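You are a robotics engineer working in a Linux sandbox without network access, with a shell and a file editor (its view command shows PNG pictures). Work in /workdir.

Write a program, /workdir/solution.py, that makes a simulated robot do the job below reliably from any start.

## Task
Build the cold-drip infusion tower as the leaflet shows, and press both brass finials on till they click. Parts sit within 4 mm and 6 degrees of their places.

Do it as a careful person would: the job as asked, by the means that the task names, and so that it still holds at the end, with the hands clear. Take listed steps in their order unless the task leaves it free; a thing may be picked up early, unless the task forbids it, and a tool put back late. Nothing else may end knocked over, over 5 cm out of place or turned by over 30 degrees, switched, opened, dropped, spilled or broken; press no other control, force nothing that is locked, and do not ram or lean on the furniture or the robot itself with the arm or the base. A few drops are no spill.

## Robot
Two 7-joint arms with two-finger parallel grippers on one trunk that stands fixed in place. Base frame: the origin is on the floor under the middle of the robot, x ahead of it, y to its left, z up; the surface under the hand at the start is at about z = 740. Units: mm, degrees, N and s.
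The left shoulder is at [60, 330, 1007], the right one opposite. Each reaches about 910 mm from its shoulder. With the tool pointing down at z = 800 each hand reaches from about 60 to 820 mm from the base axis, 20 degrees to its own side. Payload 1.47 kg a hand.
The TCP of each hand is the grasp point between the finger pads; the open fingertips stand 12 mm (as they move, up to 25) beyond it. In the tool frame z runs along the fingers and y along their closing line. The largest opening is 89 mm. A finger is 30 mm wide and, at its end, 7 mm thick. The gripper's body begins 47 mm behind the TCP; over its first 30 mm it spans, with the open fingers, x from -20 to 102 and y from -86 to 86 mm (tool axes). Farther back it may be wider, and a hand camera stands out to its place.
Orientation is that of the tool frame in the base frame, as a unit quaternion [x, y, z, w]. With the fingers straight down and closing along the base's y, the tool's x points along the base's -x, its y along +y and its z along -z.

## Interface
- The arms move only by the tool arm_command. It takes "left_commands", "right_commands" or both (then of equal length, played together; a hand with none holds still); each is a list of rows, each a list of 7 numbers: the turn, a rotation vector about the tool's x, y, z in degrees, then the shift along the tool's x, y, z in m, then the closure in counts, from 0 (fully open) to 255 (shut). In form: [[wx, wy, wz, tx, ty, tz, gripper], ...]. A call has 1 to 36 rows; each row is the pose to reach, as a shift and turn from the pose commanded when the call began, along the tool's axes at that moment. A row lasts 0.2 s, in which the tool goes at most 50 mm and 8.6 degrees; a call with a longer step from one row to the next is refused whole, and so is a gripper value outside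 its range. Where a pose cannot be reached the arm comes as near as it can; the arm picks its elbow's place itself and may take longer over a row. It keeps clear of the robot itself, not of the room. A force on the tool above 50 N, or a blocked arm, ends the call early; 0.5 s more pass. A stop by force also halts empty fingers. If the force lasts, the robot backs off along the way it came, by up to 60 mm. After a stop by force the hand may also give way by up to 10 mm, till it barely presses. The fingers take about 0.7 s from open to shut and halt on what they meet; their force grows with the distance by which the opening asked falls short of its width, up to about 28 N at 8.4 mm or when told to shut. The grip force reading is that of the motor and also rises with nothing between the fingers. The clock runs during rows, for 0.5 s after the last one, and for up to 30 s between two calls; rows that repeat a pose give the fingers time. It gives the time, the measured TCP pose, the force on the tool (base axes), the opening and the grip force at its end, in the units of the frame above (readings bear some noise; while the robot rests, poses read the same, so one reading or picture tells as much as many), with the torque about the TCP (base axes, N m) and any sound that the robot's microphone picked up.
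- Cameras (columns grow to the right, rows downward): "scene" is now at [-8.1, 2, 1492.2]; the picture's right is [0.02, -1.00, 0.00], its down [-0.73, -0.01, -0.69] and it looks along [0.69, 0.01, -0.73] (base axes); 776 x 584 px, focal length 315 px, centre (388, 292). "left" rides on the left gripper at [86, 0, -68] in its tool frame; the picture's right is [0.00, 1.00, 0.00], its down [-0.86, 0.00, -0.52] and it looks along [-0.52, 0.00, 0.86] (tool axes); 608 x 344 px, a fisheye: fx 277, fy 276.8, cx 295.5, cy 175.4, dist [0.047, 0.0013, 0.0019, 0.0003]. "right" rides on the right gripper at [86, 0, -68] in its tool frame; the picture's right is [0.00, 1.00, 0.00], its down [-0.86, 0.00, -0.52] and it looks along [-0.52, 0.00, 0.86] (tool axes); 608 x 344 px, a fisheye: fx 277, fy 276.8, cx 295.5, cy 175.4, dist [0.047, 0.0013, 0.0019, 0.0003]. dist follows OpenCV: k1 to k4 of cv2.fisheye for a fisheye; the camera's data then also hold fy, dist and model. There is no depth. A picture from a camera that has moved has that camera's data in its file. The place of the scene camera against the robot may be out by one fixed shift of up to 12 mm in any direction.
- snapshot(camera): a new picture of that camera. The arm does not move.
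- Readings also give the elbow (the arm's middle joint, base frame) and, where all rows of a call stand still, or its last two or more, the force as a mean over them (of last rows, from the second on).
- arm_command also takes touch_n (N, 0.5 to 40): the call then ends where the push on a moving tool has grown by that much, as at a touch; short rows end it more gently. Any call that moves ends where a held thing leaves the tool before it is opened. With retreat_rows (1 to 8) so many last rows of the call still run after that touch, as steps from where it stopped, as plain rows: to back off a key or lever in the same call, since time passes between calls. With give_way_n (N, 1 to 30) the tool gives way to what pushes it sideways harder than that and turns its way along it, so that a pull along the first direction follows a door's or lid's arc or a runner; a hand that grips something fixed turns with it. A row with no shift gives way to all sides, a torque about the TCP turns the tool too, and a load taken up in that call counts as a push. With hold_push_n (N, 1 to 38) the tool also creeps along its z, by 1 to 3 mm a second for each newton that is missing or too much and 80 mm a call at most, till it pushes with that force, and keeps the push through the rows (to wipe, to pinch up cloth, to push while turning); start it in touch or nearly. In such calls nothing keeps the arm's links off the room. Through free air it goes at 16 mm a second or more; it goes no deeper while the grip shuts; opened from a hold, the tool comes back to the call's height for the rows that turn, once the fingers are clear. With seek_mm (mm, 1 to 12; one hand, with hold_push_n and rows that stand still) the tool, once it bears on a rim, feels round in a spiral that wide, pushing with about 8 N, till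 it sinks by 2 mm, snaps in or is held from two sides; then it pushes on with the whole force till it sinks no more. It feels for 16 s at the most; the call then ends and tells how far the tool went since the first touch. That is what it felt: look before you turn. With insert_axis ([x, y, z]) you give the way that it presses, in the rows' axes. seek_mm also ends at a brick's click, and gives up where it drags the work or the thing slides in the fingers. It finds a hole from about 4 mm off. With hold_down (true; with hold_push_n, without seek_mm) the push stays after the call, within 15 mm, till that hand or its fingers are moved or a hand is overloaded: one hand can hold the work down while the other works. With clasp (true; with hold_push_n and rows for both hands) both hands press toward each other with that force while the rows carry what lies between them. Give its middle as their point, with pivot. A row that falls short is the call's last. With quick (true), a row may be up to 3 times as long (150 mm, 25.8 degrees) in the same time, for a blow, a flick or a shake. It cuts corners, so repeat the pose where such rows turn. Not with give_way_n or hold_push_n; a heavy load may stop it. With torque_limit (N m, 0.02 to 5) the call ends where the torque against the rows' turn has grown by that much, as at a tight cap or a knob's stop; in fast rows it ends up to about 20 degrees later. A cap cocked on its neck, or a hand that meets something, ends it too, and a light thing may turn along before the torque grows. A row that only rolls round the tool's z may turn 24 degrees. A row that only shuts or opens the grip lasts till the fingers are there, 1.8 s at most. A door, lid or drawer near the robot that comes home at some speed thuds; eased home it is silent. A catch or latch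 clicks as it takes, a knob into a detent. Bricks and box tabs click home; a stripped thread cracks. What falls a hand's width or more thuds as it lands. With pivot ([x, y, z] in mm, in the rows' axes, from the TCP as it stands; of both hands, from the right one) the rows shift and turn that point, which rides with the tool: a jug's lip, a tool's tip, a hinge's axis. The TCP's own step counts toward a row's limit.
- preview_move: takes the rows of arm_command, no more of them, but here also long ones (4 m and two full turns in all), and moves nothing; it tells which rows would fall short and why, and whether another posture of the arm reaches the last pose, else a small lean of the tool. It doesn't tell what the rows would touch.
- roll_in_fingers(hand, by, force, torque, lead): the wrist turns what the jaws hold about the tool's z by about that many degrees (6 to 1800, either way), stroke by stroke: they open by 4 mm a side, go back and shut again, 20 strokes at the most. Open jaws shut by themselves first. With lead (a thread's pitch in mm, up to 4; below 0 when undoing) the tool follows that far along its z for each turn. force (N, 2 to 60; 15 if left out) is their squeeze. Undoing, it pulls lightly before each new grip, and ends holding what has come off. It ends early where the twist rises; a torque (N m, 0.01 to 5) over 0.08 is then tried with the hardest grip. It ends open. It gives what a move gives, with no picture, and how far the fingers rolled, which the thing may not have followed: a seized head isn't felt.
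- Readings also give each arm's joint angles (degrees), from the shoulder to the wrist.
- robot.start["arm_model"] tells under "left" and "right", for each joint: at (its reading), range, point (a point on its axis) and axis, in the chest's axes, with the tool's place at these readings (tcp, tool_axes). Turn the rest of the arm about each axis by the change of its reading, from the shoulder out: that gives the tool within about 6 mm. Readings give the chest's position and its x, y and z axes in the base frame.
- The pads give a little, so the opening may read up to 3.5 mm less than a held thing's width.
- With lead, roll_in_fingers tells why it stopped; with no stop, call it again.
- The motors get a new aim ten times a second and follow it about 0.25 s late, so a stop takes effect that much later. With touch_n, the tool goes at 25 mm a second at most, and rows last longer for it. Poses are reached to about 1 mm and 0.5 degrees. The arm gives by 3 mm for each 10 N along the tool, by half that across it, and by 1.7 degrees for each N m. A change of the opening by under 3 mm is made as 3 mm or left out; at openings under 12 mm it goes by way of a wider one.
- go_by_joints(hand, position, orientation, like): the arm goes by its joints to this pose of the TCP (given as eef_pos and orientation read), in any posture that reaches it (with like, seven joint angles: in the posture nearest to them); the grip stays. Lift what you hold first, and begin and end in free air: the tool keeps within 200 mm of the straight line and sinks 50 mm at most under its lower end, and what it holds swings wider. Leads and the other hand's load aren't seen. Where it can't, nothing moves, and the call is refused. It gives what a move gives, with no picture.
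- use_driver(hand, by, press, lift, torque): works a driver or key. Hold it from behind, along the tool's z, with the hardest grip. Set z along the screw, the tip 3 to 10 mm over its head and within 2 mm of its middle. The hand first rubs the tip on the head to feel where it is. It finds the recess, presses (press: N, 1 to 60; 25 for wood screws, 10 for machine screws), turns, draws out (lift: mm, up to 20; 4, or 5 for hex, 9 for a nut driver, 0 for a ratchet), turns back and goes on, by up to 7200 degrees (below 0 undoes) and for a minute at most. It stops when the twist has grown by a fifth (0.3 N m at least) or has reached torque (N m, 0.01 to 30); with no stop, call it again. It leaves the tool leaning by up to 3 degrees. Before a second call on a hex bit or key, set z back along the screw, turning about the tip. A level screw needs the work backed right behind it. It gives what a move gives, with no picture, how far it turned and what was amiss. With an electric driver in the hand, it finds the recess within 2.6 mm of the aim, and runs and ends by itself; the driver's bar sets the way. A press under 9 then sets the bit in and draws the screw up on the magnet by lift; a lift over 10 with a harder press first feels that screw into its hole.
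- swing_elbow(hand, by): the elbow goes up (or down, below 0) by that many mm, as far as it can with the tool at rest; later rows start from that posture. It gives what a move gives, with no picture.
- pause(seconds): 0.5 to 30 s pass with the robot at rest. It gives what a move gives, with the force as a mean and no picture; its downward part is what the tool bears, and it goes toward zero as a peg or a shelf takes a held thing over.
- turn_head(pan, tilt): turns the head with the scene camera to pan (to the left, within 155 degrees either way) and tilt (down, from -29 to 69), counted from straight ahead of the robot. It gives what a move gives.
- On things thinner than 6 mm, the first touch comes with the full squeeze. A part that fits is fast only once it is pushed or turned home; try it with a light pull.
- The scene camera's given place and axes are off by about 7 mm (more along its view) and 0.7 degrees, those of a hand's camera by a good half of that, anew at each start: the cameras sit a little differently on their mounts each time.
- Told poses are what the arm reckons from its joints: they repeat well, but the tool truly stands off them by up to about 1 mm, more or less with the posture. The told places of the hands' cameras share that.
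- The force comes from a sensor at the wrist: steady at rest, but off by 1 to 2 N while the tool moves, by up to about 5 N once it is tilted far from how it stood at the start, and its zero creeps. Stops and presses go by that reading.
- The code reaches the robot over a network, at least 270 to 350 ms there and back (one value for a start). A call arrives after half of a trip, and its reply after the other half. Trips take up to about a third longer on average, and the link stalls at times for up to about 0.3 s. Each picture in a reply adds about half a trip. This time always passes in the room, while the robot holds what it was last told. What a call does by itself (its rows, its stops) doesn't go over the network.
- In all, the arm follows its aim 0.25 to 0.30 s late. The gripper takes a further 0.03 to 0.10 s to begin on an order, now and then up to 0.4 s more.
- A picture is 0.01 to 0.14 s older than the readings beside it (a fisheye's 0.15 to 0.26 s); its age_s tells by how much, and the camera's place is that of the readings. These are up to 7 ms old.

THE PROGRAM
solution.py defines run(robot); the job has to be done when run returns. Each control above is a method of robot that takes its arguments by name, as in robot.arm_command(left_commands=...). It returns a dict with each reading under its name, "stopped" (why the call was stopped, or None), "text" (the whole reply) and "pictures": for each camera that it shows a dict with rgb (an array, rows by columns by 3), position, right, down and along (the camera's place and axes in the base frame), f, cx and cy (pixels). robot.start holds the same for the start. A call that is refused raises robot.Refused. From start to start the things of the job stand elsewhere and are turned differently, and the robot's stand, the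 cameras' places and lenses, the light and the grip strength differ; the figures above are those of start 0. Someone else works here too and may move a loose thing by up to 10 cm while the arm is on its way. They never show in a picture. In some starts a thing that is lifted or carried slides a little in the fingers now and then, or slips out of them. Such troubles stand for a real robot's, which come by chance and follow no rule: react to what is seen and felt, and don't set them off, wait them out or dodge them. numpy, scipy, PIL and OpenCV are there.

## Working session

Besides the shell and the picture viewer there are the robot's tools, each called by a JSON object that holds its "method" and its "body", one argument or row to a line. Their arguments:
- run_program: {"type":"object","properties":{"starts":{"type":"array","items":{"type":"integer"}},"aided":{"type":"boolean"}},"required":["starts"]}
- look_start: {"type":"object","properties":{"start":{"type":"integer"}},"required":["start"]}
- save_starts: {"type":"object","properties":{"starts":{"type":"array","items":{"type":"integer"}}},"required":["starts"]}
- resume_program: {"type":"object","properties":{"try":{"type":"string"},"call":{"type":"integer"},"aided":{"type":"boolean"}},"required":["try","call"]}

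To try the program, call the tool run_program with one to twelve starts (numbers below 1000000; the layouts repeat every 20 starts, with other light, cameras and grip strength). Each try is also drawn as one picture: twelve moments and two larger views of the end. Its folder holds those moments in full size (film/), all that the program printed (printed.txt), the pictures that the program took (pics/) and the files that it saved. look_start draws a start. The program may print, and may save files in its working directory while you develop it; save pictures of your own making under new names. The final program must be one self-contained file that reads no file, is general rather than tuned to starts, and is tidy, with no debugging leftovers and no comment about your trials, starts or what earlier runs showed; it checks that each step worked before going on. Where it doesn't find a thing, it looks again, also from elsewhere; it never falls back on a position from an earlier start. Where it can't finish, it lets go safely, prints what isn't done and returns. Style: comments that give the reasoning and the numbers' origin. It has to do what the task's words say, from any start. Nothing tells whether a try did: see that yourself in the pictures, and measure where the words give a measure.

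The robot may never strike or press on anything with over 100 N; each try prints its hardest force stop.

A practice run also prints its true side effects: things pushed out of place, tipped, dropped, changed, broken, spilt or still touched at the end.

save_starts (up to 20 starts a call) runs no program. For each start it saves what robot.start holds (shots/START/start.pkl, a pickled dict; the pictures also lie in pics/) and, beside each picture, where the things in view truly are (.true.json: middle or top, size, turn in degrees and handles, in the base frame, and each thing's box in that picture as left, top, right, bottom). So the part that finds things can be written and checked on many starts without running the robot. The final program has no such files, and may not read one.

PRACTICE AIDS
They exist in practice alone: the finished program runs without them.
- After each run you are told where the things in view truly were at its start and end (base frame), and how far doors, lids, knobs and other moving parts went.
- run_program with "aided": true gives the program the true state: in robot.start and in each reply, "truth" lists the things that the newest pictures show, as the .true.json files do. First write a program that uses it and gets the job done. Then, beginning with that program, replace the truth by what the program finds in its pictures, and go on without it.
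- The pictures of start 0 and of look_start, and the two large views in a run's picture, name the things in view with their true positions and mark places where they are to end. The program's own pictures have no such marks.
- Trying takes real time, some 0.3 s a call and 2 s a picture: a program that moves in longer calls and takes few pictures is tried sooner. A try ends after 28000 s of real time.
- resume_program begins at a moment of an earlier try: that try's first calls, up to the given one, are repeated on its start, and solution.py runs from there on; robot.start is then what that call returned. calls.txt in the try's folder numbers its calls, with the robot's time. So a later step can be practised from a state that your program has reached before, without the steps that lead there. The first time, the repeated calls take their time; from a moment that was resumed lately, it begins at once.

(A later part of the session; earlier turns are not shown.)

```bash
cd /workdir && cat src/a_base.py src/b_arm.py src/c_shapes.py
```

```text
"""Builds the cold-drip infusion tower.

The hand cameras survey the table and are calibrated on the tower's base. Each
part is then found by its colours, measured by its edges, picked up with a grasp
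that suits both ends of its way, measured again in the fingers, set down by feel
and checked. Units: mm, degrees, N. Poses are 4x4 matrices in the base frame.
"""
import copy
import itertools
from collections import namedtuple

import cv2
import numpy as np
from scipy import ndimage
from scipy.sparse.csgraph import dijkstra
from scipy.spatial import cKDTree
from scipy.spatial.transform import Rotation

TABLE = 740.0  # height of the work surface, from the task
X, Y, Z = np.eye(3)
SIDE = {"left": 1, "right": -1}  # sign of y on each hand's own side


class Trouble(Exception):
    """A step went wrong in a way that a new look and a new attempt may mend."""


# ------------------------------------------------------------------ geometry

def shift(vector):
    pose = np.eye(4)
    pose[:3, 3] = vector
    return pose


def turn(vector):
    """Rotation about the origin by a rotation vector in degrees."""
    pose = np.eye(4)
    pose[:3, :3] = cv2.Rodrigues(np.radians(np.asarray(vector, float)))[0]
    return pose


def apply(pose, points):
    """Points carried by a pose; a stack of poses gives a stack of point sets."""
    return points @ np.swapaxes(pose[..., :3, :3], -1, -2) + pose[..., None, :3, 3]


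def inverse(pose):
    return np.linalg.inv(pose)


def norm(vectors):
    return np.linalg.norm(vectors, axis=-1)


def unit(vectors):
    return vectors / np.maximum(norm(vectors), 1e-9)[..., None]


def angle(a, b):
    return np.degrees(np.arccos(np.clip(np.sum(unit(a) * unit(b), axis=-1), -1, 1)))


def difference(a, b):
    """Pose b as seen from pose a: rotation vector in degrees, and shift."""
    step = inverse(a) @ b
    return Rotation.from_matrix(step[..., :3, :3]).as_rotvec(degrees=True), step[..., :3, 3]


def tool_pose(position, yaw, tilt=0.0):
    """Fingers down with the camera towards `yaw`, their tips swung `tilt` to that side."""
    return shift(position) @ turn(yaw * Z) @ turn(-tilt * Y) @ turn(180 * X)


def thin_out(points, cell):
    """Indices of one point in each cube of the given size."""
    return np.unique(np.round(points / cell), axis=0, return_index=True)[1]


def upright_along(axis):
    """The least rotation that takes the z axis to the given direction."""
    return turn(unit(np.cross(Z, axis) + 1e-8 * X) * angle(Z, axis))


# ------------------------------------------------------------------ the arms

def fingertip(width):
    """How far the fingertips stand beyond the TCP.

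    The fingers swing on 55 mm links; this gives the task's 12 mm when they are
    open and about 25 mm when they are nearly shut.
    """
    return np.sqrt(55 ** 2 - (width / 2 - 9) ** 2) - 30


def hand_spheres(width):
    """Spheres (x, y, z, radius) in the tool frame that cover a hand at this opening."""
    tip, half = fingertip(width), width / 2
    # A finger is 30 wide, 7 thick at its end and 13.5 behind that; its links bulge 41 out.
    finger = [(x, half + 3.5, tip - 3.5, 4) for x in (-11.5, -4, 4, 11.5)]
    finger += [(x, half + 7, tip - back, 7) for x in (-9, 0, 9) for back in (14, 25, 36)]
    finger += [(x, half + out, tip - back, r) for x in (-6, 6) for out, back, r in ((14, 48, 14), (26, 64, 16))]
    finger += [(0, half / 2 + 26, -72, 22)]
    body = [(0, -22, -72, 25), (0, 0, -72, 25), (0, 22, -72, 25), (0, -12, -108, 39), (0, 12, -108, 39),
            (0, 0, -145, 45), (0, 0, -190, 50), (97, 0, -68, 31), (62, 0, -98, 24)]
    return np.array([(x, s * y, z, r) for x, y, z, r in finger for s in (1, -1)] + body)


class Arm:
    """One arm: its kinematics, from the robot's own model, and its movements."""

    # Joint bounds for planning. The third joint is held so that the elbow leans a little
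    # inwards, away from any wall. The others stay clear of their stops, and of the straight
    # elbow and wrist, where rows could only be followed by a swing of the elbow.
    LOW = np.array([-120, -75, 10, 38, -140, 8, -160])
    HIGH = np.array([120, 100, 10, 165, 140, 150, 160])

    def __init__(self, robot, name):
        self.robot, self.name = robot, name
        self.reading = robot.start
        self.closure = 0
        self.load = None  # the part in the fingers,
        self.hold, self.grip = None, None  # how it is held, and its pose in the tool frame
        self.pulled = None  # the way in which its weight pulled when it was lifted, in the tool frame
        self.bumped = False  # whether it has met something since then
        self.clicks = 0  # how many have been heard during this arm's moves
        self.doubts = []  # postures at which something went wrong, to be shunned in the next attempt
        model = robot.start["arm_model"][name]
        chest = shift(robot.start["chest position"])
        chest[:3, :3] = np.transpose(robot.start["chest axes"])
        self.zero = np.array(model["at"], float)
        self.pivots = apply(chest, np.array(model["point"], float))
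        self.axes = unit(np.array(model["axis"]) @ chest[:3, :3].T)
        tool = shift(model["tcp"])
        tool[:3, :3] = Rotation.from_matrix(np.transpose(model["tool_axes"])).as_matrix()
        self.tool = chest @ tool

    def read(self, what):
        return np.array(self.reading[f"{self.name}_{what}"], float)

    @property
    def pose(self):
        pose = shift(self.read("eef_pos"))
        pose[:3, :3] = Rotation.from_quat(self.read("orientation")).as_matrix()
        return pose

    @property
    def joints(self):
        return self.read("joint angles")

    @property
    def width(self):
        return float(self.read("width"))

    def forward(self, joints):
        """Tool poses, and each joint's pivot and axis, for rows of joint angles."""
        angles = np.radians(np.atleast_2d(joints) - self.zero)
        chain = np.tile(np.eye(4), (len(angles), 1, 1))
        pivots, axes = [], []
        for pivot, axis, a in zip(self.pivots, self.axes, angles.T):
            pivots.append(chain[:, :3, :3] @ pivot + chain[:, :3, 3])
            axes.append(chain[:, :3, :3] @ axis)
            cross = np.zeros((4, 4))
            cross[:3, :3] = np.cross(np.eye(3), axis)
            cross[:3, 3] = np.cross(pivot, axis)
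            chain = chain @ (np.eye(4) + np.sin(a)[:, None, None] * cross
                             + (1 - np.cos(a))[:, None, None] * (cross @ cross))
        return chain @ self.tool, np.stack(pivots, 1), np.stack(axes, 1)

    def solve(self, poses, seeds=None):
        """Joint angles for a stack of tool poses, and which of them are reached."""
        if seeds is None:
            # Arm turned towards the wrist, and the hand rolled to its heading.
            wrist = poses[:, :3, 3] - 200 * poses[:, :3, 2] - self.pivots[0]
            azimuth = np.degrees(np.arctan2(wrist[:, 1], wrist[:, 0]))
            heading = np.degrees(np.arctan2(poses[:, 1, 0] + poses[:, 0, 1], poses[:, 0, 0] - poses[:, 1, 1]))
            sign = np.sign(self.axes[0, 2])
            seeds = np.tile([0.0, 5, 0, 105, 0, 70, 0], (len(poses), 1))
            seeds[:, 0] = sign * azimuth
            seeds[:, 6] = sign * ((azimuth - heading + 180) % 360 - 180)
        joints = np.clip(np.broadcast_to(seeds, (len(poses), 7)), self.LOW, self.HIGH)
        miss = np.full(len(poses), np.inf)
        for _ in range(40):
            busy = miss > 0.2
            if not busy.any():
                break
            tool, pivots, axes = self.forward(joints[busy])
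            spin = Rotation.from_matrix(poses[busy, :3, :3] @ np.swapaxes(tool[:, :3, :3], 1, 2))
            # A turn counts as the shift that it gives at the end of a 200 mm lever.
            error = np.hstack([poses[busy, :3, 3] - tool[:, :3, 3], 200 * spin.as_rotvec()])
            rates = np.concatenate([np.cross(axes, tool[:, None, :3, 3] - pivots), 200 * axes], 2)
            rates[:, 2] = 0
            damped = np.swapaxes(rates, 1, 2) @ rates + 60 * np.eye(6)
            step = np.degrees(rates @ np.linalg.solve(damped, error[..., None]))[..., 0]
            step *= 25 / np.maximum(abs(step).max(1, keepdims=True), 25)
            joints[busy] = np.clip(joints[busy] + step, self.LOW, self.HIGH)
            miss[busy] = norm(error)
        return joints, miss < 1

    def link_spheres(self, joints):
        """Centres and radii of spheres round the wrist, the forearm and the elbow.

        The joint housings stand out sideways, 115 mm at the elbow.
        """
        tool, pivots, _ = self.forward(joints)
        elbow, wrist = pivots[:, 3], pivots[:, 5]
        centres = [tool[:, :3, 3] - 240 * tool[:, :3, 2]]
        centres += [wrist + (elbow - wrist) * k for k in (0, 0.25, 0.5, 0.75, 1)]
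        return np.stack(centres, 1), np.array([65.0, 75, 75, 85, 105, 120])

    def take(self, reply, touch=False):
        """Keeps a call's readings, and returns whether it ended at a touch that was asked for."""
        self.reading = reply
        sounds = reply["text"].partition("heard")[2].partition("\n")[0]
        self.clicks += "snap" in sounds or "click" in sounds
        if self.load and self.width < 3:
            name, self.load.pose, self.load = self.load.shape.name, None, None
            raise Trouble(f"the {name} has slipped out of the fingers")
        self.bumped |= bool(reply["stopped"])
        if reply["stopped"] and not touch:
            if self.load:
                self.take(self.robot.pause(seconds=1), touch=True)  # if the load is gone, the fingers shut meanwhile
            raise Trouble(f"the {self.name} arm was {reply['stopped']}")
        return bool(reply["stopped"])

    def command(self, poses, **options):
        """Sends tool poses as rows."""
        turns, shifts = difference(self.pose, np.array(poses))
        rows = [[*w, *(t / 1000), self.closure] for w, t in zip(turns.tolist(), shifts)]
        return self.take(self.robot.arm_command(**{f"{self.name}_commands": rows}, **options), "touch_n" in options)

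    def line(self, goal, step=12.0, **options):
        """Moves straight to a pose, `step` mm a row, and lets the tool settle there."""
        start = self.pose
        spin, move = difference(start, goal)
        count = int(min(33, np.ceil(max(norm(move) / step, norm(spin) / 5, 1e-6))))
        poses = [start @ shift(move * k) @ turn(spin * k) for k in np.arange(1, count + 1) / count]
        return self.command(poses + [goal], **options)

    def swing(self, joints, pose=None, splits=3):
        """Goes to a posture by the joints, each turning evenly from where it stands."""
        poses = self.forward(np.linspace(self.joints, joints, 20))[0]
        pose, points = poses[-1] if pose is None else pose, poses[:, :3, 3]
        # The robot refuses a move that bows out by 200 mm or dips by 50; its halves do less.
        bow = norm(np.cross(points - points[0], unit(points[-1] - points[0]))).max()
        dip = points[[0, -1], 2].min() - points[:, 2].min()
        halve = splits and (bow > 160 or dip > 35)
        try:
            if not halve:
                self.take(self.robot.go_by_joints(
                    hand=self.name, position=pose[:3, 3].tolist(), like=joints.tolist(),
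                    orientation=Rotation.from_matrix(pose[:3, :3]).as_quat().tolist()))
        except self.robot.Refused:
            halve = splits > 0
            if not halve:
                self.line(pose)  # rows may pass nearer to the robot itself, and so short a piece is almost straight
        if halve:
            self.swing((self.joints + joints) / 2, None, splits - 1)
            self.swing(joints, pose, splits - 1)
        if norm(self.pose[:3, 3] - pose[:3, 3]) > 10:
            raise Trouble(f"the {self.name} arm did not arrive")

    def set_width(self, width):
        """Opens or shuts the fingers; the 255 counts span the 89 mm evenly."""
        self.closure = int(np.clip(round((89 - width) / 89 * 255), 0, 255))
        self.command([self.pose] * 3)

# ------------------------------------------------------------------ the parts' shapes
# Each shape is a few simple pieces round the z axis, with z = 0 at its foot. A piece
# tells what lies inside it, which edges it shows to an eye, and points on its skin.

def ring(radius, z, spacing):
    """Points on a circle round the z axis, and their tangents."""
    a = np.linspace(0, 2 * np.pi, max(8, int(2 * np.pi * radius / spacing)), endpoint=False)
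    return (np.column_stack([radius * np.cos(a), radius * np.sin(a), np.full(len(a), z)]),
            np.column_stack([-np.sin(a), np.cos(a), 0 * a]))


class Round:
    """A cylinder, cone or tube from height z0 to z1."""

    def __init__(self, material, z0, z1, r0, r1=None, bore=0.0, rims=(0, 1)):
        self.material, self.bore, self.rims = material, bore, rims
        self.z, self.r = (z0, z1), (r0, r0 if r1 is None else r1)

    def depth(self, points):
        radius, z = np.hypot(points[..., 0], points[..., 1]), points[..., 2]
        depth = np.minimum(np.interp(z, self.z, self.r) - radius, np.minimum(z - self.z[0], self.z[1] - z))
        return np.minimum(depth, radius - self.bore) if self.bore else depth

    def edges(self, eye, spacing):
        edges, slope = [], (self.r[1] - self.r[0]) / (self.z[1] - self.z[0])
        for end, radius in [(end, r) for end in self.rims for r in (self.r[end], self.bore) if r]:
            points, tangents = ring(radius, self.z[end], spacing)
            # Of a rim that is seen through glass, only the near side shows.
            shown = np.sum((unit(points * [1, 1, 0]) - slope * Z) * (eye - points), axis=1) > 0
            shown |= self.material != "glass" or (eye[2] > self.z[end]) == end
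            edges.append((points[shown], tangents[shown]))
        # The two lines along which the sight grazes the side.
        graze = (self.r[0] + slope * (eye[2] - self.z[0])) / max(np.hypot(eye[0], eye[1]), 1e-6)
        if abs(graze) < 1:
            z = np.arange(self.z[0] + spacing / 2, self.z[1], spacing)
            for a in np.arctan2(eye[1], eye[0]) + np.arccos(graze) * np.array([1, -1]):
                out = np.array([np.cos(a), np.sin(a), 0])
                edges.append((np.outer(np.interp(z, self.z, self.r), out) + np.outer(z, Z),
                              np.tile(unit(slope * out + Z), (len(z), 1))))
        return edges

    def skin(self):
        heights = np.linspace(*self.z, int((self.z[1] - self.z[0]) / 4) + 2)
        rings = [(np.interp(z, self.z, self.r), z) for z in heights]
        if self.material != "glass":
            rings += [(r, z) for z, top in zip(self.z, self.r) for r in np.arange(top - 3, self.bore, -4)]
        return np.vstack([ring(r, z, 4)[0] for r, z in rings])


class Ball:
    def __init__(self, material, z, radius):
        self.material, self.centre, self.radius = material, z * Z, radius

    def depth(self, points):
        return self.radius - norm(points - self.centre)

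    def edges(self, eye, spacing):
        sight = eye - self.centre
        ahead = self.radius ** 2 / norm(sight)
        points, tangents = ring(np.sqrt(max(self.radius ** 2 - ahead ** 2, 1)), ahead, spacing)
        facing = upright_along(sight)[:3, :3]
        return [(points @ facing.T + self.centre, tangents @ facing.T)]

    def skin(self):
        return np.vstack([ring(self.radius * np.sin(a), self.radius * np.cos(a), 4)[0]
                          for a in np.linspace(0.2, np.pi - 0.2, 9)]) + self.centre


class Plate:
    """A flat piece; `inside` gives how far points (x, y) lie within its outline."""

    def __init__(self, material, thickness, inside, rims=(0, 1)):
        self.material, self.thickness, self.inside, self.rims = material, thickness, inside, rims
        grid = np.mgrid[-110.1:110:0.5, -70.1:70:0.5].reshape(2, -1).T
        near = grid[abs(inside(grid)) < 0.25]
        inward = np.column_stack([inside(near + d) - inside(near - d) for d in np.eye(2) / 100])
        self.outline = np.pad(near - unit(inward) * inside(near)[:, None], ((0, 0), (0, 1)))
        self.tangents = np.cross(Z, np.pad(unit(inward), ((0, 0), (0, 1))))

    def depth(self, points):
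        return np.minimum(self.inside(points[..., :2]), np.minimum(points[..., 2], self.thickness - points[..., 2]))

    def edges(self, eye, spacing):
        some = thin_out(self.outline, spacing)
        return [(self.outline[some] + end * self.thickness * Z, self.tangents[some]) for end in self.rims]

    def skin(self):
        face = np.mgrid[-110:110:4.0, -70:70:4.0, 0:1].reshape(3, -1).T
        face = face[self.inside(face[:, :2]) > 0]
        rim = self.outline[thin_out(self.outline, 4)]
        return np.vstack([face, face + self.thickness * Z] + [rim + z * Z for z in np.linspace(0, self.thickness, 4)])


POST_PITCH = 64.0  # from the tower's middle to each post


def slab(xy, length, width, corner):
    beyond = abs(xy) - [length / 2 - corner, width / 2 - corner]
    return corner - norm(np.maximum(beyond, 0)) - np.minimum(beyond.max(-1), 0)


def holes(xy, middle, post):
    return np.minimum(norm(xy) - middle, norm(abs(xy) - [POST_PITCH, 0]) - post)


class Shape:
    """`racked` is the foot's height in its holder; `tilts` are the ways it can lie on the table."""

    def __init__(self, name, pieces, tilts=(0,), racked=None):
        self.name, self.pieces, self.tilts, self.racked = name, pieces, tilts, racked
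        skins = [piece.skin() for piece in pieces]
        self.skin = np.vstack(skins)
        self.materials = np.concatenate([[p.material] * len(s) for p, s in zip(pieces, skins)])
        self.height = self.skin[:, 2].max()
        self.centre = self.height / 2 * Z
        self.size = norm(self.skin - self.centre).max()
        self.flat = isinstance(pieces[0], Plate)
        self.glassy = "glass" in self.materials
        box = np.mgrid[tuple(slice(low, high, 3.5) for low, high in zip(self.skin.min(0), self.skin.max(0)))]
        self.core = box.reshape(3, -1).T[self.depth(box.reshape(3, -1).T) > 1]

    def resting_poses(self, astray=False):
        """Each way it can rest, with its centre over the origin.

        A part that has gone astray leans on something, or lies on the base or a holder.
        """
        poses = [] if self.racked is None or astray else [shift((TABLE + self.racked) * Z)]
        ways = [(tilt, 28 * astray) for tilt in self.tilts]
        if astray:
            ways += [(tilt, 0) for tilt in ((10, 20, 35) if self.flat else range(15, 180, 15))]
        for tilt, floor in ways:
            pose = turn(tilt * Y) @ shift(-self.centre)
            pose = shift((TABLE + floor - apply(pose, self.skin)[:, 2].min()) * Z) @ pose
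            # Headings lie so close that no end of it is more than about 8 mm out, nor a thin collar 3 mm.
            span = 360 if tilt % 180 else 180 if self.flat else 1
            fine = self.size > 60 or self.glassy and not astray
            poses += [turn(yaw * Z) @ pose for yaw in range(0, span, 10 if fine else 20)]
        return poses

    def depth(self, points):
        return np.max([piece.depth(points) for piece in self.pieces], axis=0)

    def hides(self, points):
        """Which points lie inside an opaque piece."""
        inside = np.zeros(points.shape[:-1], bool)
        near = norm(points - self.centre) < self.size
        for piece in self.pieces:
            if piece.material != "glass":
                inside[near] |= piece.depth(points[near]) > 0.15
        return inside


def post_head(shoulder, top):
    """A post's upper end: the collar that carries a shelf, and the chamfered pin."""
    return [Round("dark", shoulder - 16, shoulder - 12, 9.2, 10.9, rims=()),
            Round("dark", shoulder - 12, shoulder, 10.8, rims=(1,)),
            Round("brass", shoulder, top - 1.5, 6), Round("brass", top - 1.5, top, 6, 4.7, rims=(1,))]


# The sizes were measured on the parts. Rims that show no clear edge are left out.
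BASE = Shape("base", [
    Plate("red", 26, lambda xy: np.minimum(slab(xy, 190, 120, 12), holes(xy, 29.3, 6.3)), rims=(1,))])
SHELF = Shape("ring shelf", [
    Plate("red", 12, lambda xy: np.minimum(np.maximum(slab(xy, 159, 31, 15.5), 38 - norm(xy)), holes(xy, 27, 6.5)))])
LONG_POST = Shape("long post", [
    Round("brass", 0, 16, 6, rims=()), Round("dark", 16, 28, 10.8, rims=(0,)), Round("dark", 28, 32, 10.6, 9, rims=()),
    Round("dark", 32, 122, 9, rims=()), *post_head(138, 165)], tilts=(90,), racked=10)
SHORT_POST = Shape("short post", [
    Round("brass", 0, 18, 10.9), Round("dark", 18, 21, 10.8, 9, rims=()), Round("dark", 21, 56, 9, rims=()),
    *post_head(72, 95)], tilts=(0, 90), racked=14)
FINIAL = Shape("finial", [
    Round("brass", 0, 0.5, 10.7, bore=6.5, rims=(0,)), Round("brass", 0.5, 13.5, 10.7, rims=(1,)),
    Ball("brass", 21.8, 11.45)], tilts=(0, 89))
FLASK = Shape("catch flask", [
    Round("glass", 0, 1, 27, 28.2, rims=()), Round("glass", 1, 37, 28.2, rims=(0,)),
    Round("glass", 5.7, 6.7, 25.2, rims=(0,)),  # its inner floor, the brightest edge in a shadow
    Round("glass", 37, 54, 28.2, 18.8, rims=()), Round("glass", 54, 62, 18.8, rims=()),
    Round("glass", 62, 65.7, 19, 20.7, rims=(1,))], tilts=(0, 90, 180))
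CHAMBER = Shape("infusion chamber", [
    Round("glass", 0, 14, 3.5, 6, rims=()), Round("glass", 14, 96, 25.9, rims=(1,)),
    Round("brass", 72, 77, 30.5, bore=26)], tilts=(85, 98, 180), racked=20)
RESERVOIR = Shape("drip reservoir", [
    Round("valve", 0, 25.5, 5.4, rims=(1,)), Round("glass", 25.5, 89.5, 25.8, rims=(1,)),
    Round("brass", 47.3, 52.6, 30.3, bore=25.8)], tilts=(0, 77, 98, 180))
FILTER = Shape("steel filter", [
    Round("steel", 0, 5, 22), Round("steel", 5, 73, 2.1, rims=()), Round("black", 73, 84.5, 6.8),
    Round("black", 84.5, 86, 6.8, 5.3, rims=())], tilts=(0, 100))
LID = Shape("wooden lid", [
    Round("red", 0, 7, 21.5), Round("red", 7, 12, 27.3), Round("dark", 12, 25.5, 7, 9.3, rims=()),
    Round("dark", 25.5, 27.3, 9.3, 8.4, rims=(1,))], tilts=(0, 140, 180))


class Thing:
    """A part and where it is believed to be; the pose is None while it is lost."""

    def __init__(self, shape, pose=None, astray=False):
        self.shape, self.pose, self.astray = shape, pose, astray
        self.slides = 0  # how often it has slid in the fingers

    @property
    def centre(self):
        return apply(self.pose, self.shape.centre)[0]

    @property
    def top(self):
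        return apply(self.pose, self.shape.height * Z)[0]

    @property
    def skin(self):
        return apply(self.pose, self.shape.skin)

    def depth(self, points):
        return self.shape.depth(apply(inverse(self.pose), points))

    def overlaps(self, other):
        """Whether the two would have to share some room."""
        return (norm(self.centre - other.centre) < self.shape.size + other.shape.size
                and any((a.depth(apply(b.pose, b.shape.core)) > 0).mean() > 0.04 for a, b in ((self, other), (other, self))))

    @property
    def lean(self):
        return angle(self.pose[:3, 2], Z)
```

```bash
cd /workdir && cat src/d_view.py src/e_find.py
```

```text
# ------------------------------------------------------------------ pictures

class Camera:
    """What is learnt about one hand camera: how it truly sits, and its colour cast."""

    def __init__(self):
        self.correction = np.eye(4)
        self.cast = np.zeros(2)


# Straight stretches of a wide-open finger's outline, as its own camera sees it: their ends in the tool frame.
FINGER_OUTLINE = np.array([[[-10, 44.5, 10.5], [10, 44.5, 10.5]], [[-14, 44.5, -15], [-14, 44.5, 6]],
                           [[15, 47, 10.5], [15, 50.5, 10.5]], [[15, 53, -10], [15, 53, -23]]])


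class View:
    """One picture of a hand camera, with the hand's pose and opening at the time."""

    def __init__(self, picture, camera, tool, width):
        self.picture, self.camera, self.tool = picture, camera, tool
        self.told = shift(picture["position"])
        self.told[:3, :3] = Rotation.from_matrix(
            np.column_stack([picture["right"], picture["down"], picture["along"]])).as_matrix()
        self.rgb = cv2.GaussianBlur(picture["rgb"].astype(np.float32), (0, 0), 0.7)
        # Blind are the black corners outside the lens's circle, and the hand's own fingers.
        rows, columns = np.indices(self.rgb.shape[:2])
        self.clear = (np.hypot(columns - picture["cx"], rows - picture["cy"]) < 1.14 * picture["f"]).astype(np.uint8)
        tip, half = fingertip(width), width / 2
        for side in (1, -1):
            for box in ([(-15, 15), (0, 7.5), (0, 44)], [(-15, 15), (0, 14), (7, 44)],
                        [(-15, 15), (2, 25), (36, 75)], [(-15, 15), (10, 43), (50, 85)]):
                corners = np.array([(x, side * (half + y), tip - z) for x, y, z in itertools.product(*box)])
                outline = cv2.convexHull(self.project(apply(tool, corners)).round().astype(np.int32))
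                cv2.fillConvexPoly(self.clear, outline, 0)
        self.clear = cv2.erode(self.clear, np.ones((7, 7)), borderValue=0)

    @property
    def pose(self):
        return self.told @ self.camera.correction

    @property
    def eye(self):
        return self.pose[:3, 3]

    def project(self, points):
        """Pixel of each point, by OpenCV's fisheye model."""
        pose, lens = self.pose, self.picture
        x, y, z = np.moveaxis((points - pose[:3, 3]) @ pose[:3, :3], -1, 0)
        out = np.hypot(x, y) + 1e-9
        off = np.minimum(np.arctan2(out, z), 1.5)
        scale = off * np.polyval([*lens["dist"][::-1], 1], off * off) / out
        return np.stack([lens["cx"] + lens["f"] * x * scale, lens["cy"] + lens["fy"] * y * scale], -1)

    @staticmethod
    def sample(image, pixels):
        """An image's values at an array of pixels; 0 outside."""
        # OpenCV takes neither empty nor very long rows, so they are laid out 256 to a row.
        count = pixels.size // 2
        rows = np.zeros((count // 256 + 1, 256, 2), np.float32)
        rows.reshape(-1, 2)[:count] = pixels.reshape(-1, 2)
        values = cv2.remap(image, rows, None, cv2.INTER_LINEAR).reshape(-1, *image.shape[2:])
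        return values[:count].reshape(pixels.shape[:-1] + image.shape[2:])

    def sees(self, points, things):
        """Which points are in the picture and hidden by none of these things."""
        seen = self.sample(self.clear, self.project(points)) > 0
        for thing in things:
            start = apply(inverse(thing.pose), points)
            way = unit(apply(inverse(thing.pose), self.eye) - start)
            # Only the stretch of each line of sight that passes the thing is tried.
            along = np.sum((thing.shape.centre - start) * way, axis=1)
            size = thing.shape.size
            near = seen & (along > -size) & (norm(start + along[:, None] * way - thing.shape.centre) < size)
            steps = np.maximum(along[near, None] - size, 1) + np.arange(0, 2 * size, 2.5)
            seen[near] = ~thing.shape.hides(start[near, None] + steps[..., None] * way[near, None]).any(1)
        return seen

    def model_edges(self, thing, others):
        """The thing's edges that this picture should show, in the thing's own frame."""
        eye = apply(inverse(thing.pose), self.eye)[0]
        spacing = 3 * norm(eye - thing.shape.centre) / self.picture["f"]  # three pixels
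        edges = [edge for piece in thing.shape.pieces for edge in piece.edges(eye, spacing)]
        points, tangents = map(np.vstack, zip(*edges))
        seen = self.sees(apply(thing.pose, points), [thing, *others])
        return points[seen], tangents[seen]

    def finger_edges(self):
        """Points and tangents on the outlines of both open fingers, in the base frame."""
        ends = apply(self.tool, np.vstack([FINGER_OUTLINE * [1, side, 1] for side in (1, -1)]))
        return np.vstack(np.linspace(ends[:, 0], ends[:, 1], 6)), np.tile(unit(ends[:, 1] - ends[:, 0]), (6, 1))

    def find_edges(self, points, tangents, reach):
        """Looks across each model edge for the picture's edge, within about `reach` pixels.

        Returns the normals, the offsets along them, and weights from 0 to 1.
        """
        pixels = self.project(points)
        along = unit(self.project(points + tangents) - pixels)
        normals = along[:, ::-1] * [1, -1]
        steps = np.arange(-np.ceil(2.5 * reach + 1.5), 2.5 * reach + 2.5, 0.5)
        across = pixels[:, None] + steps[:, None] * normals[:, None]
        before, on, after = (self.sample(self.rgb, across + k * along[:, None]) for k in (-1, 0, 1))
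        colour = (before + on + after) / 3
        # Contrast counts against the brightness there, so that shade makes no difference.
        level = colour.mean((1, 2))[:, None] + 25
        change = norm(colour[:, 2:] - colour[:, :-2]) / level
        lengthwise = norm(after - before)[:, 2:-2] / 2 / level
        left, middle, right = change[:, :-2], change[:, 1:-1], change[:, 2:]
        offsets = steps[2:-2] + 0.25 * (right - left) / np.maximum(2 * middle - left - right, 1e-6)
        strength = np.clip((middle - 1.5 * lengthwise - 0.02) / 0.08, 0, 1) * (middle >= left) * (middle > right)
        weights = strength * np.exp(-0.5 * (offsets / reach) ** 2)
        best = np.arange(len(points)), weights.argmax(1)
        return normals, offsets[best] * (weights[best] > 0), weights[best]

    def evidence(self, thing, reach):
        """How many of a thing's edge points the picture shows, beyond the 0.3 that chance can give."""
        points, tangents = self.model_edges(thing, [])
        if not len(points):
            return 0.0
        points = apply(thing.pose, points)
        weights = self.find_edges(points, tangents @ thing.pose[:3, :3].T, reach)[2]
        # Edges that fall together count once.
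        pixels = self.project(points)
        return np.sum((weights - 0.3) / cKDTree(pixels).query_ball_point(pixels, 2.2, return_length=True))

    def rates(self, points, normals, frame):
        """Pixels that edges move along their normals as the points turn and shift in a frame."""
        pixels = self.project(points)
        push = np.column_stack([np.sum((self.project(points + axis / 10) - pixels) * normals, 1) * 10
                                for axis in frame[:3, :3].T])
        return np.hstack([np.cross(apply(inverse(frame), points), push) * np.pi / 180, push])


def twist(values):
    """The pose for three turns (degrees) and three shifts."""
    return shift(values[3:]) @ turn(values[:3])


def fit(thing, views, spread, others=(), frame=None, reach=5.0, calibrate=False):
    """Moves a thing till its edges lie on those in the pictures; returns the share that do.

    `spread` is how far it may be off to begin with: three turns and three shifts in
    `frame`, by default level axes at its centre. With `calibrate` the views' camera is
    corrected as well; the task puts its error at some 4 mm and 0.4 degrees.
    """
    frame = shift(thing.centre) if frame is None else frame
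    local = inverse(frame) @ thing.pose
    camera = views[0].camera
    firmness = 1 / np.maximum([*spread, *([0.4] * 3 + [4] * 3 if calibrate else [])], 1e-3) ** 2
    values = np.zeros(len(firmness))
    if calibrate:
        values[6:] = np.concatenate(difference(np.eye(4), camera.correction))
    schedule = [*np.geomspace(reach, 1, 7), 1, 1]
    for count, width in enumerate(schedule):
        if count % 3 == 0:
            edges = [view.model_edges(thing, others) for view in views]
        normal, pull, found = np.diag(firmness), -firmness * values, []
        for view, (points, tangents) in zip(views, edges):
            if not len(points):
                continue
            points = apply(thing.pose, points)
            normals, offsets, weights = view.find_edges(points, tangents @ thing.pose[:3, :3].T, width)
            rates = view.rates(points, normals, shift(frame[:3, :3] @ values[3:6]) @ frame)
            if calibrate:
                rates = np.hstack([rates, -view.rates(points, normals, view.pose)])
            normal += rates.T * weights @ rates
            pull += rates.T * weights @ offsets
            found.append(weights)
        if not found:
            return 0.0
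        # From afar a camera's shift looks much like a turn; the fingers, close by, tell the two apart.
        for view in views if calibrate else ():
            points, tangents = view.finger_edges()
            normals, offsets, weights = view.find_edges(points, tangents, 1.5 * width)
            rates = -view.rates(points, normals, view.pose)
            normal[6:, 6:] += rates.T * weights @ rates
            pull[6:] += rates.T * weights @ offsets
        values += np.linalg.solve(normal, pull)
        thing.pose = frame @ twist(values[:6]) @ local
        if calibrate:
            camera.correction = twist(values[6:])
    return np.concatenate(found).mean()


# ------------------------------------------------------------------ finding things

# Which of the maps in `material_maps` shows each material.
CHANNEL = {"red": 0, "brass": 1, "valve": 1, "dark": 2, "black": 2, "glass": 3, "steel": 3}
CELL = 4.0  # mm between the places tried
LAYER = 6.0  # mm between the heights sampled
# Where parts can be: all that the two hands reach in front of the robot.
AREA = np.array([[200.0, -640], [940, 600]])


def ramp(values, low, high):
    return np.clip((values - low) / (high - low), 0, 1)


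def tints(rgb):
    """Logarithms of red over green and green over blue, which shade hardly changes."""
    return -np.diff(np.log(rgb + 6), axis=-1)


def learn_cast(views):
    """The table is grey and fills most of the work area, so its median tint is the cast."""
    grid = np.mgrid[420:740:10, -350:350:10, TABLE:TABLE + 1].reshape(3, -1).T
    colours = [view.sample(view.rgb, view.project(grid))[view.sees(grid, [])] for view in views]
    views[0].camera.cast = np.median(tints(np.vstack(colours)), axis=0)


def material_maps(view):
    """How much each pixel looks like red wood, brass, something dark, and glass or steel."""
    warm, yellow = np.moveaxis(tints(view.rgb) - view.camera.cast, -1, 0)
    grey = 1 - ramp(np.hypot(warm, yellow), 0.08, 0.2)
    light = np.log(view.rgb.mean(2) + 6)
    light -= np.median(light[(grey > 0.5) & (view.clear > 0)])
    dark = ramp(-light, 0.45, 1.1)
    # Glass and steel are as grey as the table, but for their fine lines.
    lines = abs(cv2.GaussianBlur(light, (0, 0), 0.8) - cv2.GaussianBlur(light, (0, 0), 2.5))
    # Paper has such lines too, but is warmer; near coloured things the lines are theirs.
    plain = cv2.erode(grey * (1 - dark), np.ones((7, 7))) * ramp(-cv2.GaussianBlur(warm, (0, 0), 3), -0.035, -0.01)
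    marks = cv2.GaussianBlur(ramp(lines, 0.008, 0.03) * plain, (0, 0), 1.5)
    return np.dstack([ramp(warm - 0.75 * yellow, 0.02, 0.1), ramp(yellow - warm, 0.03, 0.38), dark, marks]).astype(np.float32)


class Volume:
    """The materials that several pictures show, averaged at each point over an area.

    `taken` are points known to lie in other things.
    """

    def __init__(self, views, area=AREA, taken=np.empty((0, 3))):
        self.views, self.taken, self.layers = views, taken, {}
        self.maps = [material_maps(view) for view in views]
        self.grid = np.moveaxis(np.mgrid[area[0, 0]:area[1, 0]:CELL, area[0, 1]:area[1, 1]:CELL, 0:1], 0, -1)[:, :, 0]

    def layer(self, z):
        if z not in self.layers:
            points, total, count = self.grid + z * Z, 0, 0.02
            for view, maps in zip(self.views, self.maps):
                pixels = view.project(points)
                # Nearer pictures show more, and count for more.
                weight = view.sample(view.clear, pixels) * (400 / norm(points - view.eye)) ** 2
                total, count = total + view.sample(maps, pixels) * weight[..., None], count + weight
            self.layers[z] = (total / count[..., None]).astype(np.float32)
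        return self.layers[z]

    def match(self, shape, pose):
        """For each place: how much more of its materials lies within the shape than round it."""
        reach = CELL * np.ceil(shape.size / CELL + 5)
        cells = np.moveaxis(np.mgrid[-reach:reach + 1:CELL, -reach:reach + 1:CELL, 0:1], 0, -1)[:, :, 0]
        heights = np.arange(TABLE + LAYER / 2, apply(pose, shape.skin)[:, 2].max(), LAYER)
        local = apply(inverse(pose), cells + heights[:, None, None, None] * Z)
        scores = []
        faint = ("glass", "valve") if pose[2, 2] > 0.9 else ("glass",)  # a standing reservoir shades its valve
        pieces = [piece for piece in shape.pieces if piece.material not in faint] or shape.pieces
        for channel in {CHANNEL[piece.material] for piece in pieces}:
            depth = np.max([p.depth(local) for p in pieces if CHANNEL[p.material] == channel], axis=0)
            # Lines spread beyond the body that draws them.
            within = ramp(depth + (7 if channel == CHANNEL["glass"] else 0), -2, 1)
            if shape.racked and pose[2, 2] > 0.99 and pose[2, 3] == TABLE + shape.racked:
                within[heights < TABLE + 36] = 0  # hidden in its holder
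            near, far = (ndimage.maximum_filter(within, (1, size, size)) for size in (3, 7))
            kernels = within / within.sum() - (far - near) / (far - near).sum()
            scores.append(sum(cv2.filter2D(self.layer(z)[..., channel], -1, kernel, borderType=cv2.BORDER_CONSTANT)
                              for z, kernel in zip(heights, kernels) if kernel.any()))
        return np.prod(np.maximum(scores, 0), axis=0) ** (1 / len(scores))

    def clearness(self, thing):
        """1, or less where the thing's glass should be but the pictures show wood or black."""
        glass = thing.skin[thing.shape.materials == "glass"]
        if not len(glass):
            return 1.0
        murk = [view.sample(maps, view.project(glass))[view.sees(glass, [])][:, [0, 2]].max(1)
                for view, maps in zip(self.views, self.maps)]
        return (1 - np.concatenate([*murk, [0]]).mean()) ** 2

    def candidates(self, shape, others, count, astray):
        """The best matches clear of other things, as (score, thing); some share a place."""
        peaks = []
        for pose in shape.resting_poses(astray):
            score = self.match(shape, pose)
            tops = np.argwhere((score == ndimage.maximum_filter(score, 7)) & (score > 0.05))
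            tops = sorted(map(tuple, tops), key=lambda cell: -score[cell])[:count]
            peaks += [(score[cell], Thing(shape, shift(self.grid[cell]) @ pose, astray)) for cell in tops]
        chosen = []
        # Most things stand as they were laid out, so the many ways to lie must not crowd those out.
        for upright, quota in ((True, count // 2), (False, count)):
            for score, thing in sorted(peaks, key=lambda peak: -peak[0]):
                if len(chosen) == quota:
                    break
                rivals = [other for _, other in chosen if norm(thing.centre - other.centre) < 30]
                fresh = all(angle(thing.pose[:3, 2], other.pose[:3, 2]) > 19 for other in rivals)
                if fresh and len(rivals) < max(4, count // 3) and (thing.lean < 20 or not upright):
                    if not any(map(thing.overlaps, others)) and np.sum(thing.depth(self.taken) > 0) < 10:
                        chosen.append((score, thing))
        return chosen


def resting_spread(thing):
    """How a thing at rest may be off from a rough pose: turns about x, y, z and shifts."""
    if thing.astray:
        return [8, 8, 10, 8, 8, 6]
    if thing.shape.flat:
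        return [0, 0, 8, 8, 8, 0]
    return [0.3, 0.3, 0, 8, 8, 0] if thing.lean < 20 else [1, 1, 15, 8, 8, 0.3]


# How many matches to try, and whether in odd poses. Each round is for when the ones before have failed.
ROUNDS = [(16, False), (64, False), (24, True)]


def search(shape, volume, others, count, astray):
    """Things of this shape that the pictures may show, as (belief, thing), best first."""
    found = []
    for colour, thing in volume.candidates(shape, others, count, astray):
        views = [view for view in volume.views if view.sees(thing.skin[::20], []).mean() > 0.5]
        views = sorted(views, key=lambda view: norm(view.eye - thing.centre))[:6]
        if views:
            # The ends of a long flat part may be far out, since colour tells its heading poorly.
            for reach in (10, 4) if shape.flat else (4,):
                edges = fit(thing, views, resting_spread(thing), others, reach=reach)
            thing.note = (colour, edges)  # dev
            # A finial is mostly found lying, and all else standing.
            likelihood = 0.65 if astray else 1 if (thing.lean > 20) == (shape is FINIAL) else 0.8
            found.append((np.sqrt(colour) * edges * volume.clearness(thing) * likelihood, thing))
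    return sorted(found, key=lambda pair: -pair[0])


CHANCE = 0.2  # the share of its edges that a part may seem to show where it is not


def end_on(thing, view):
    """Whether a glass is seen from its open end. It then shows only what its wall bends towards the eye."""
    return thing.shape.glassy and angle(view.eye - thing.centre, thing.pose[:3, 2]) < 12


def plain(thing, view=None):
    """The share of its edges that a part shows at the least from close by; glass shows fewer."""
    return CHANCE if view and end_on(thing, view) else 0.33 if thing.shape.glassy else 0.45


def locate(part, view, others, clutter):
    """Measures a loose part from close by, and looks round for it if it is not there.

    Returns the share of its edges that were found.
    """
    def measured(thing):
        return fit(thing, [view], resting_spread(thing), others, reach=6), thing

    share, best = measured(Thing(part.shape, part.pose, part.astray))
    # Things get moved by up to 100 mm. Clutter close to the part may be the part itself, wrongly posed.
    volume = Volume([view], part.centre[:2] + [[-150], [150]], clutter[norm(clutter - part.centre) > 90])
    for count, astray in ROUNDS:
        for _, rival in search(part.shape, volume, others, count // 2, astray):
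            # Where the part shows plainly, only a better pose at that same place can replace it.
            if share < plain(part) or rival.overlaps(best):
                # It must win clearly, and the more so in an odd pose, which is freer to fit.
                value = measured(rival)[0] * min(volume.clearness(rival) / 0.8, 1) - (0.15 if astray else 0.08)
                if value > max(share, 0.8 * plain(part)):
                    share, best = value, rival
        if share > plain(part) + 0.1:
            break
    share, best = measured(best)
    part.pose, part.astray = best.pose, best.astray
    return share


def find_slide(part, view, pads, pulled, play, bumped):
    """Measures a held part, which can slide along the pads by `play` and swing between them.

    `pads` is the tool's frame, moved to where the part was gripped. One picture tells little
    along its sight, so only the ways that a part can go are tried: down, or along `pulled`,
    which in the tool's frame was down when it was lifted; once `bumped`, up and round too.
    """
    spread = np.array([0.5, 1.5, 1 if part.shape.flat else 0.3, 0.6, 0.5, 0.6])
    down = unit(-pads[2, :3] * [1, 0, 1])
    slides = [far * down for far in np.arange(-8 * bumped, play, 2)]
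    slides += [far * pulled for far in np.arange(2, play, 2) if angle(pulled, down) > 20]
    rivals = [(Thing(part.shape, pads @ shift(slide) @ turn(swing * Y) @ inverse(pads) @ part.pose), slide, swing)
              for swing in (range(-24, 25, 6) if bumped else [0]) for slide in slides]
    if end_on(part, view):
        rivals = []
    share = fit(part, [view], spread, frame=pads, reach=3)
    # Mostly it has not moved, so a rival has to win by more than the count's own scatter.
    best = view.evidence(part, 1) + 0.8 * np.sqrt(len(view.model_edges(part, [])[0]))
    for rival, slide, swing in sorted(rivals, key=lambda rival: -view.evidence(rival[0], 2))[:4]:
        value = fit(rival, [view], spread * [1, 1 + bumped, 1, 1.5, 1, 1.5], frame=pads @ shift(slide), reach=3)
        evidence = view.evidence(rival, 1) - 0.2 * (norm(slide) + abs(swing) / 3)
        if evidence > best:
            best, share, part.pose = evidence, value, rival.pose
    return share


def stereo(a, b):
    """Points on whatever stands on the table, from two pictures taken side by side."""
    across = unit(b.eye - a.eye)
    ahead = unit(a.pose[:3, 2] - across * (a.pose[:3, 2] @ across))
    # Both are redrawn so that a point shows in the same row: columns are angles along the baseline.
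    step, disparities = 1 / a.picture["f"], 112
    pitch, sweep = np.mgrid[-1.1:1.1:step, -1.12 - disparities * step:1.12:step]
    rays = (np.sin(sweep)[..., None] * across + np.cos(sweep)[..., None]
            * (np.cos(pitch)[..., None] * ahead + np.sin(pitch)[..., None] * np.cross(ahead, across)))
    images, clear = [], []
    for view in (a, b):
        pixels = view.project(view.eye + rays)
        images.append(view.sample(np.log(view.rgb + 20), pixels))
        clear.append(view.sample(view.clear, pixels) > 0)
    matcher = cv2.StereoSGBM_create(0, disparities, 5, 600, 2400, 1, 63, 20, 40, 1)
    disparity = matcher.compute(*(np.clip((image - 3) * 97, 0, 255).astype(np.uint8) for image in images)) / 16
    # Only sharp edges across the baseline are trusted: bare surfaces and shadows mislead.
    slopes = [[norm(cv2.Sobel(image, cv2.CV_32F, *way, scale=1 / 8)) for way in ((1, 0), (0, 1))] for image in images]
    sharp = [in_row > np.maximum(0.07, 0.4 * in_column) for in_row, in_column in slopes]
    rows, columns = np.nonzero(clear[0] & sharp[0] & (disparity > 15))
    shifts = disparity[rows, columns]
    good = (clear[1] & sharp[1])[rows, (columns - shifts).round().astype(int)]
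    ranges = norm(b.eye - a.eye) * np.cos(sweep[rows, columns] - shifts * step) / np.sin(shifts * step)
    points = (a.eye + rays[rows, columns] * ranges[:, None])[good]
    return points[(points[:, 2] > TABLE + 14) & (points[:, 2] < TABLE + 290) & (points[:, 0] > AREA[0, 0] + 40)]


def find_clutter(pairs, views, things):
    """Points that fill all else on the table, from its top down: holders, leaflets, bottles."""
    points = np.vstack([stereo(a, b) for a, b in pairs])
    points = points[thin_out(points, 3)]
    # The parts have shapes of their own, and must not leave a ghost when they are taken.
    points = points[np.all([thing.depth(points) < -14 for thing in things], axis=0)]
    # A mismatch hangs in the air: from other sides, bare table shows in its place.
    seen, busy = 0, 0
    for view in views:
        contrast = cv2.morphologyEx(np.log(view.rgb + 20), cv2.MORPH_GRADIENT, np.ones((5, 5))).max(2)
        visible = view.sees(points, [])
        seen, busy = seen + visible, busy + visible * (view.sample(contrast, view.project(points)) > 0.15)
    points = points[(busy >= 0.85 * seen) & (seen > 2)]
    for radius, least in ((15, 6), (40, 20)):
        points = points[cKDTree(points).query_ball_point(points, radius, return_length=True) >= least]
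    columns = points[:, None] - np.outer(range(0, 290, 8), Z)
    # Nothing stands on a part, so a point that hangs over one is a mismatch too.
    columns = columns[np.all([thing.depth(columns.reshape(-1, 3)).reshape(columns.shape[:2]).max(1) < 0
                              for thing in things], axis=0)]
    columns = columns[columns[..., 2] > TABLE]
    return columns[thin_out(columns, 8)]


def find_wall(views):
    """The y at which the grey table meets the wall on its left; far off if it doesn't."""
    strip = np.moveaxis(np.mgrid[480:800:10, 380:900:2, TABLE:TABLE + 1], 0, -1)[:, :, 0]
    colour = [np.where(view.sample(view.clear, view.project(strip)) > 0,
                       np.sum(tints(view.sample(view.rgb, view.project(strip))) - view.camera.cast, -1), np.nan)
              for view in views]
    colour = np.ma.median(np.ma.masked_invalid(np.vstack(colour)), axis=0).filled(1)
    return strip[0, np.flatnonzero(ndimage.median_filter(colour, 15) < 0.1).max(initial=0), 1]
```

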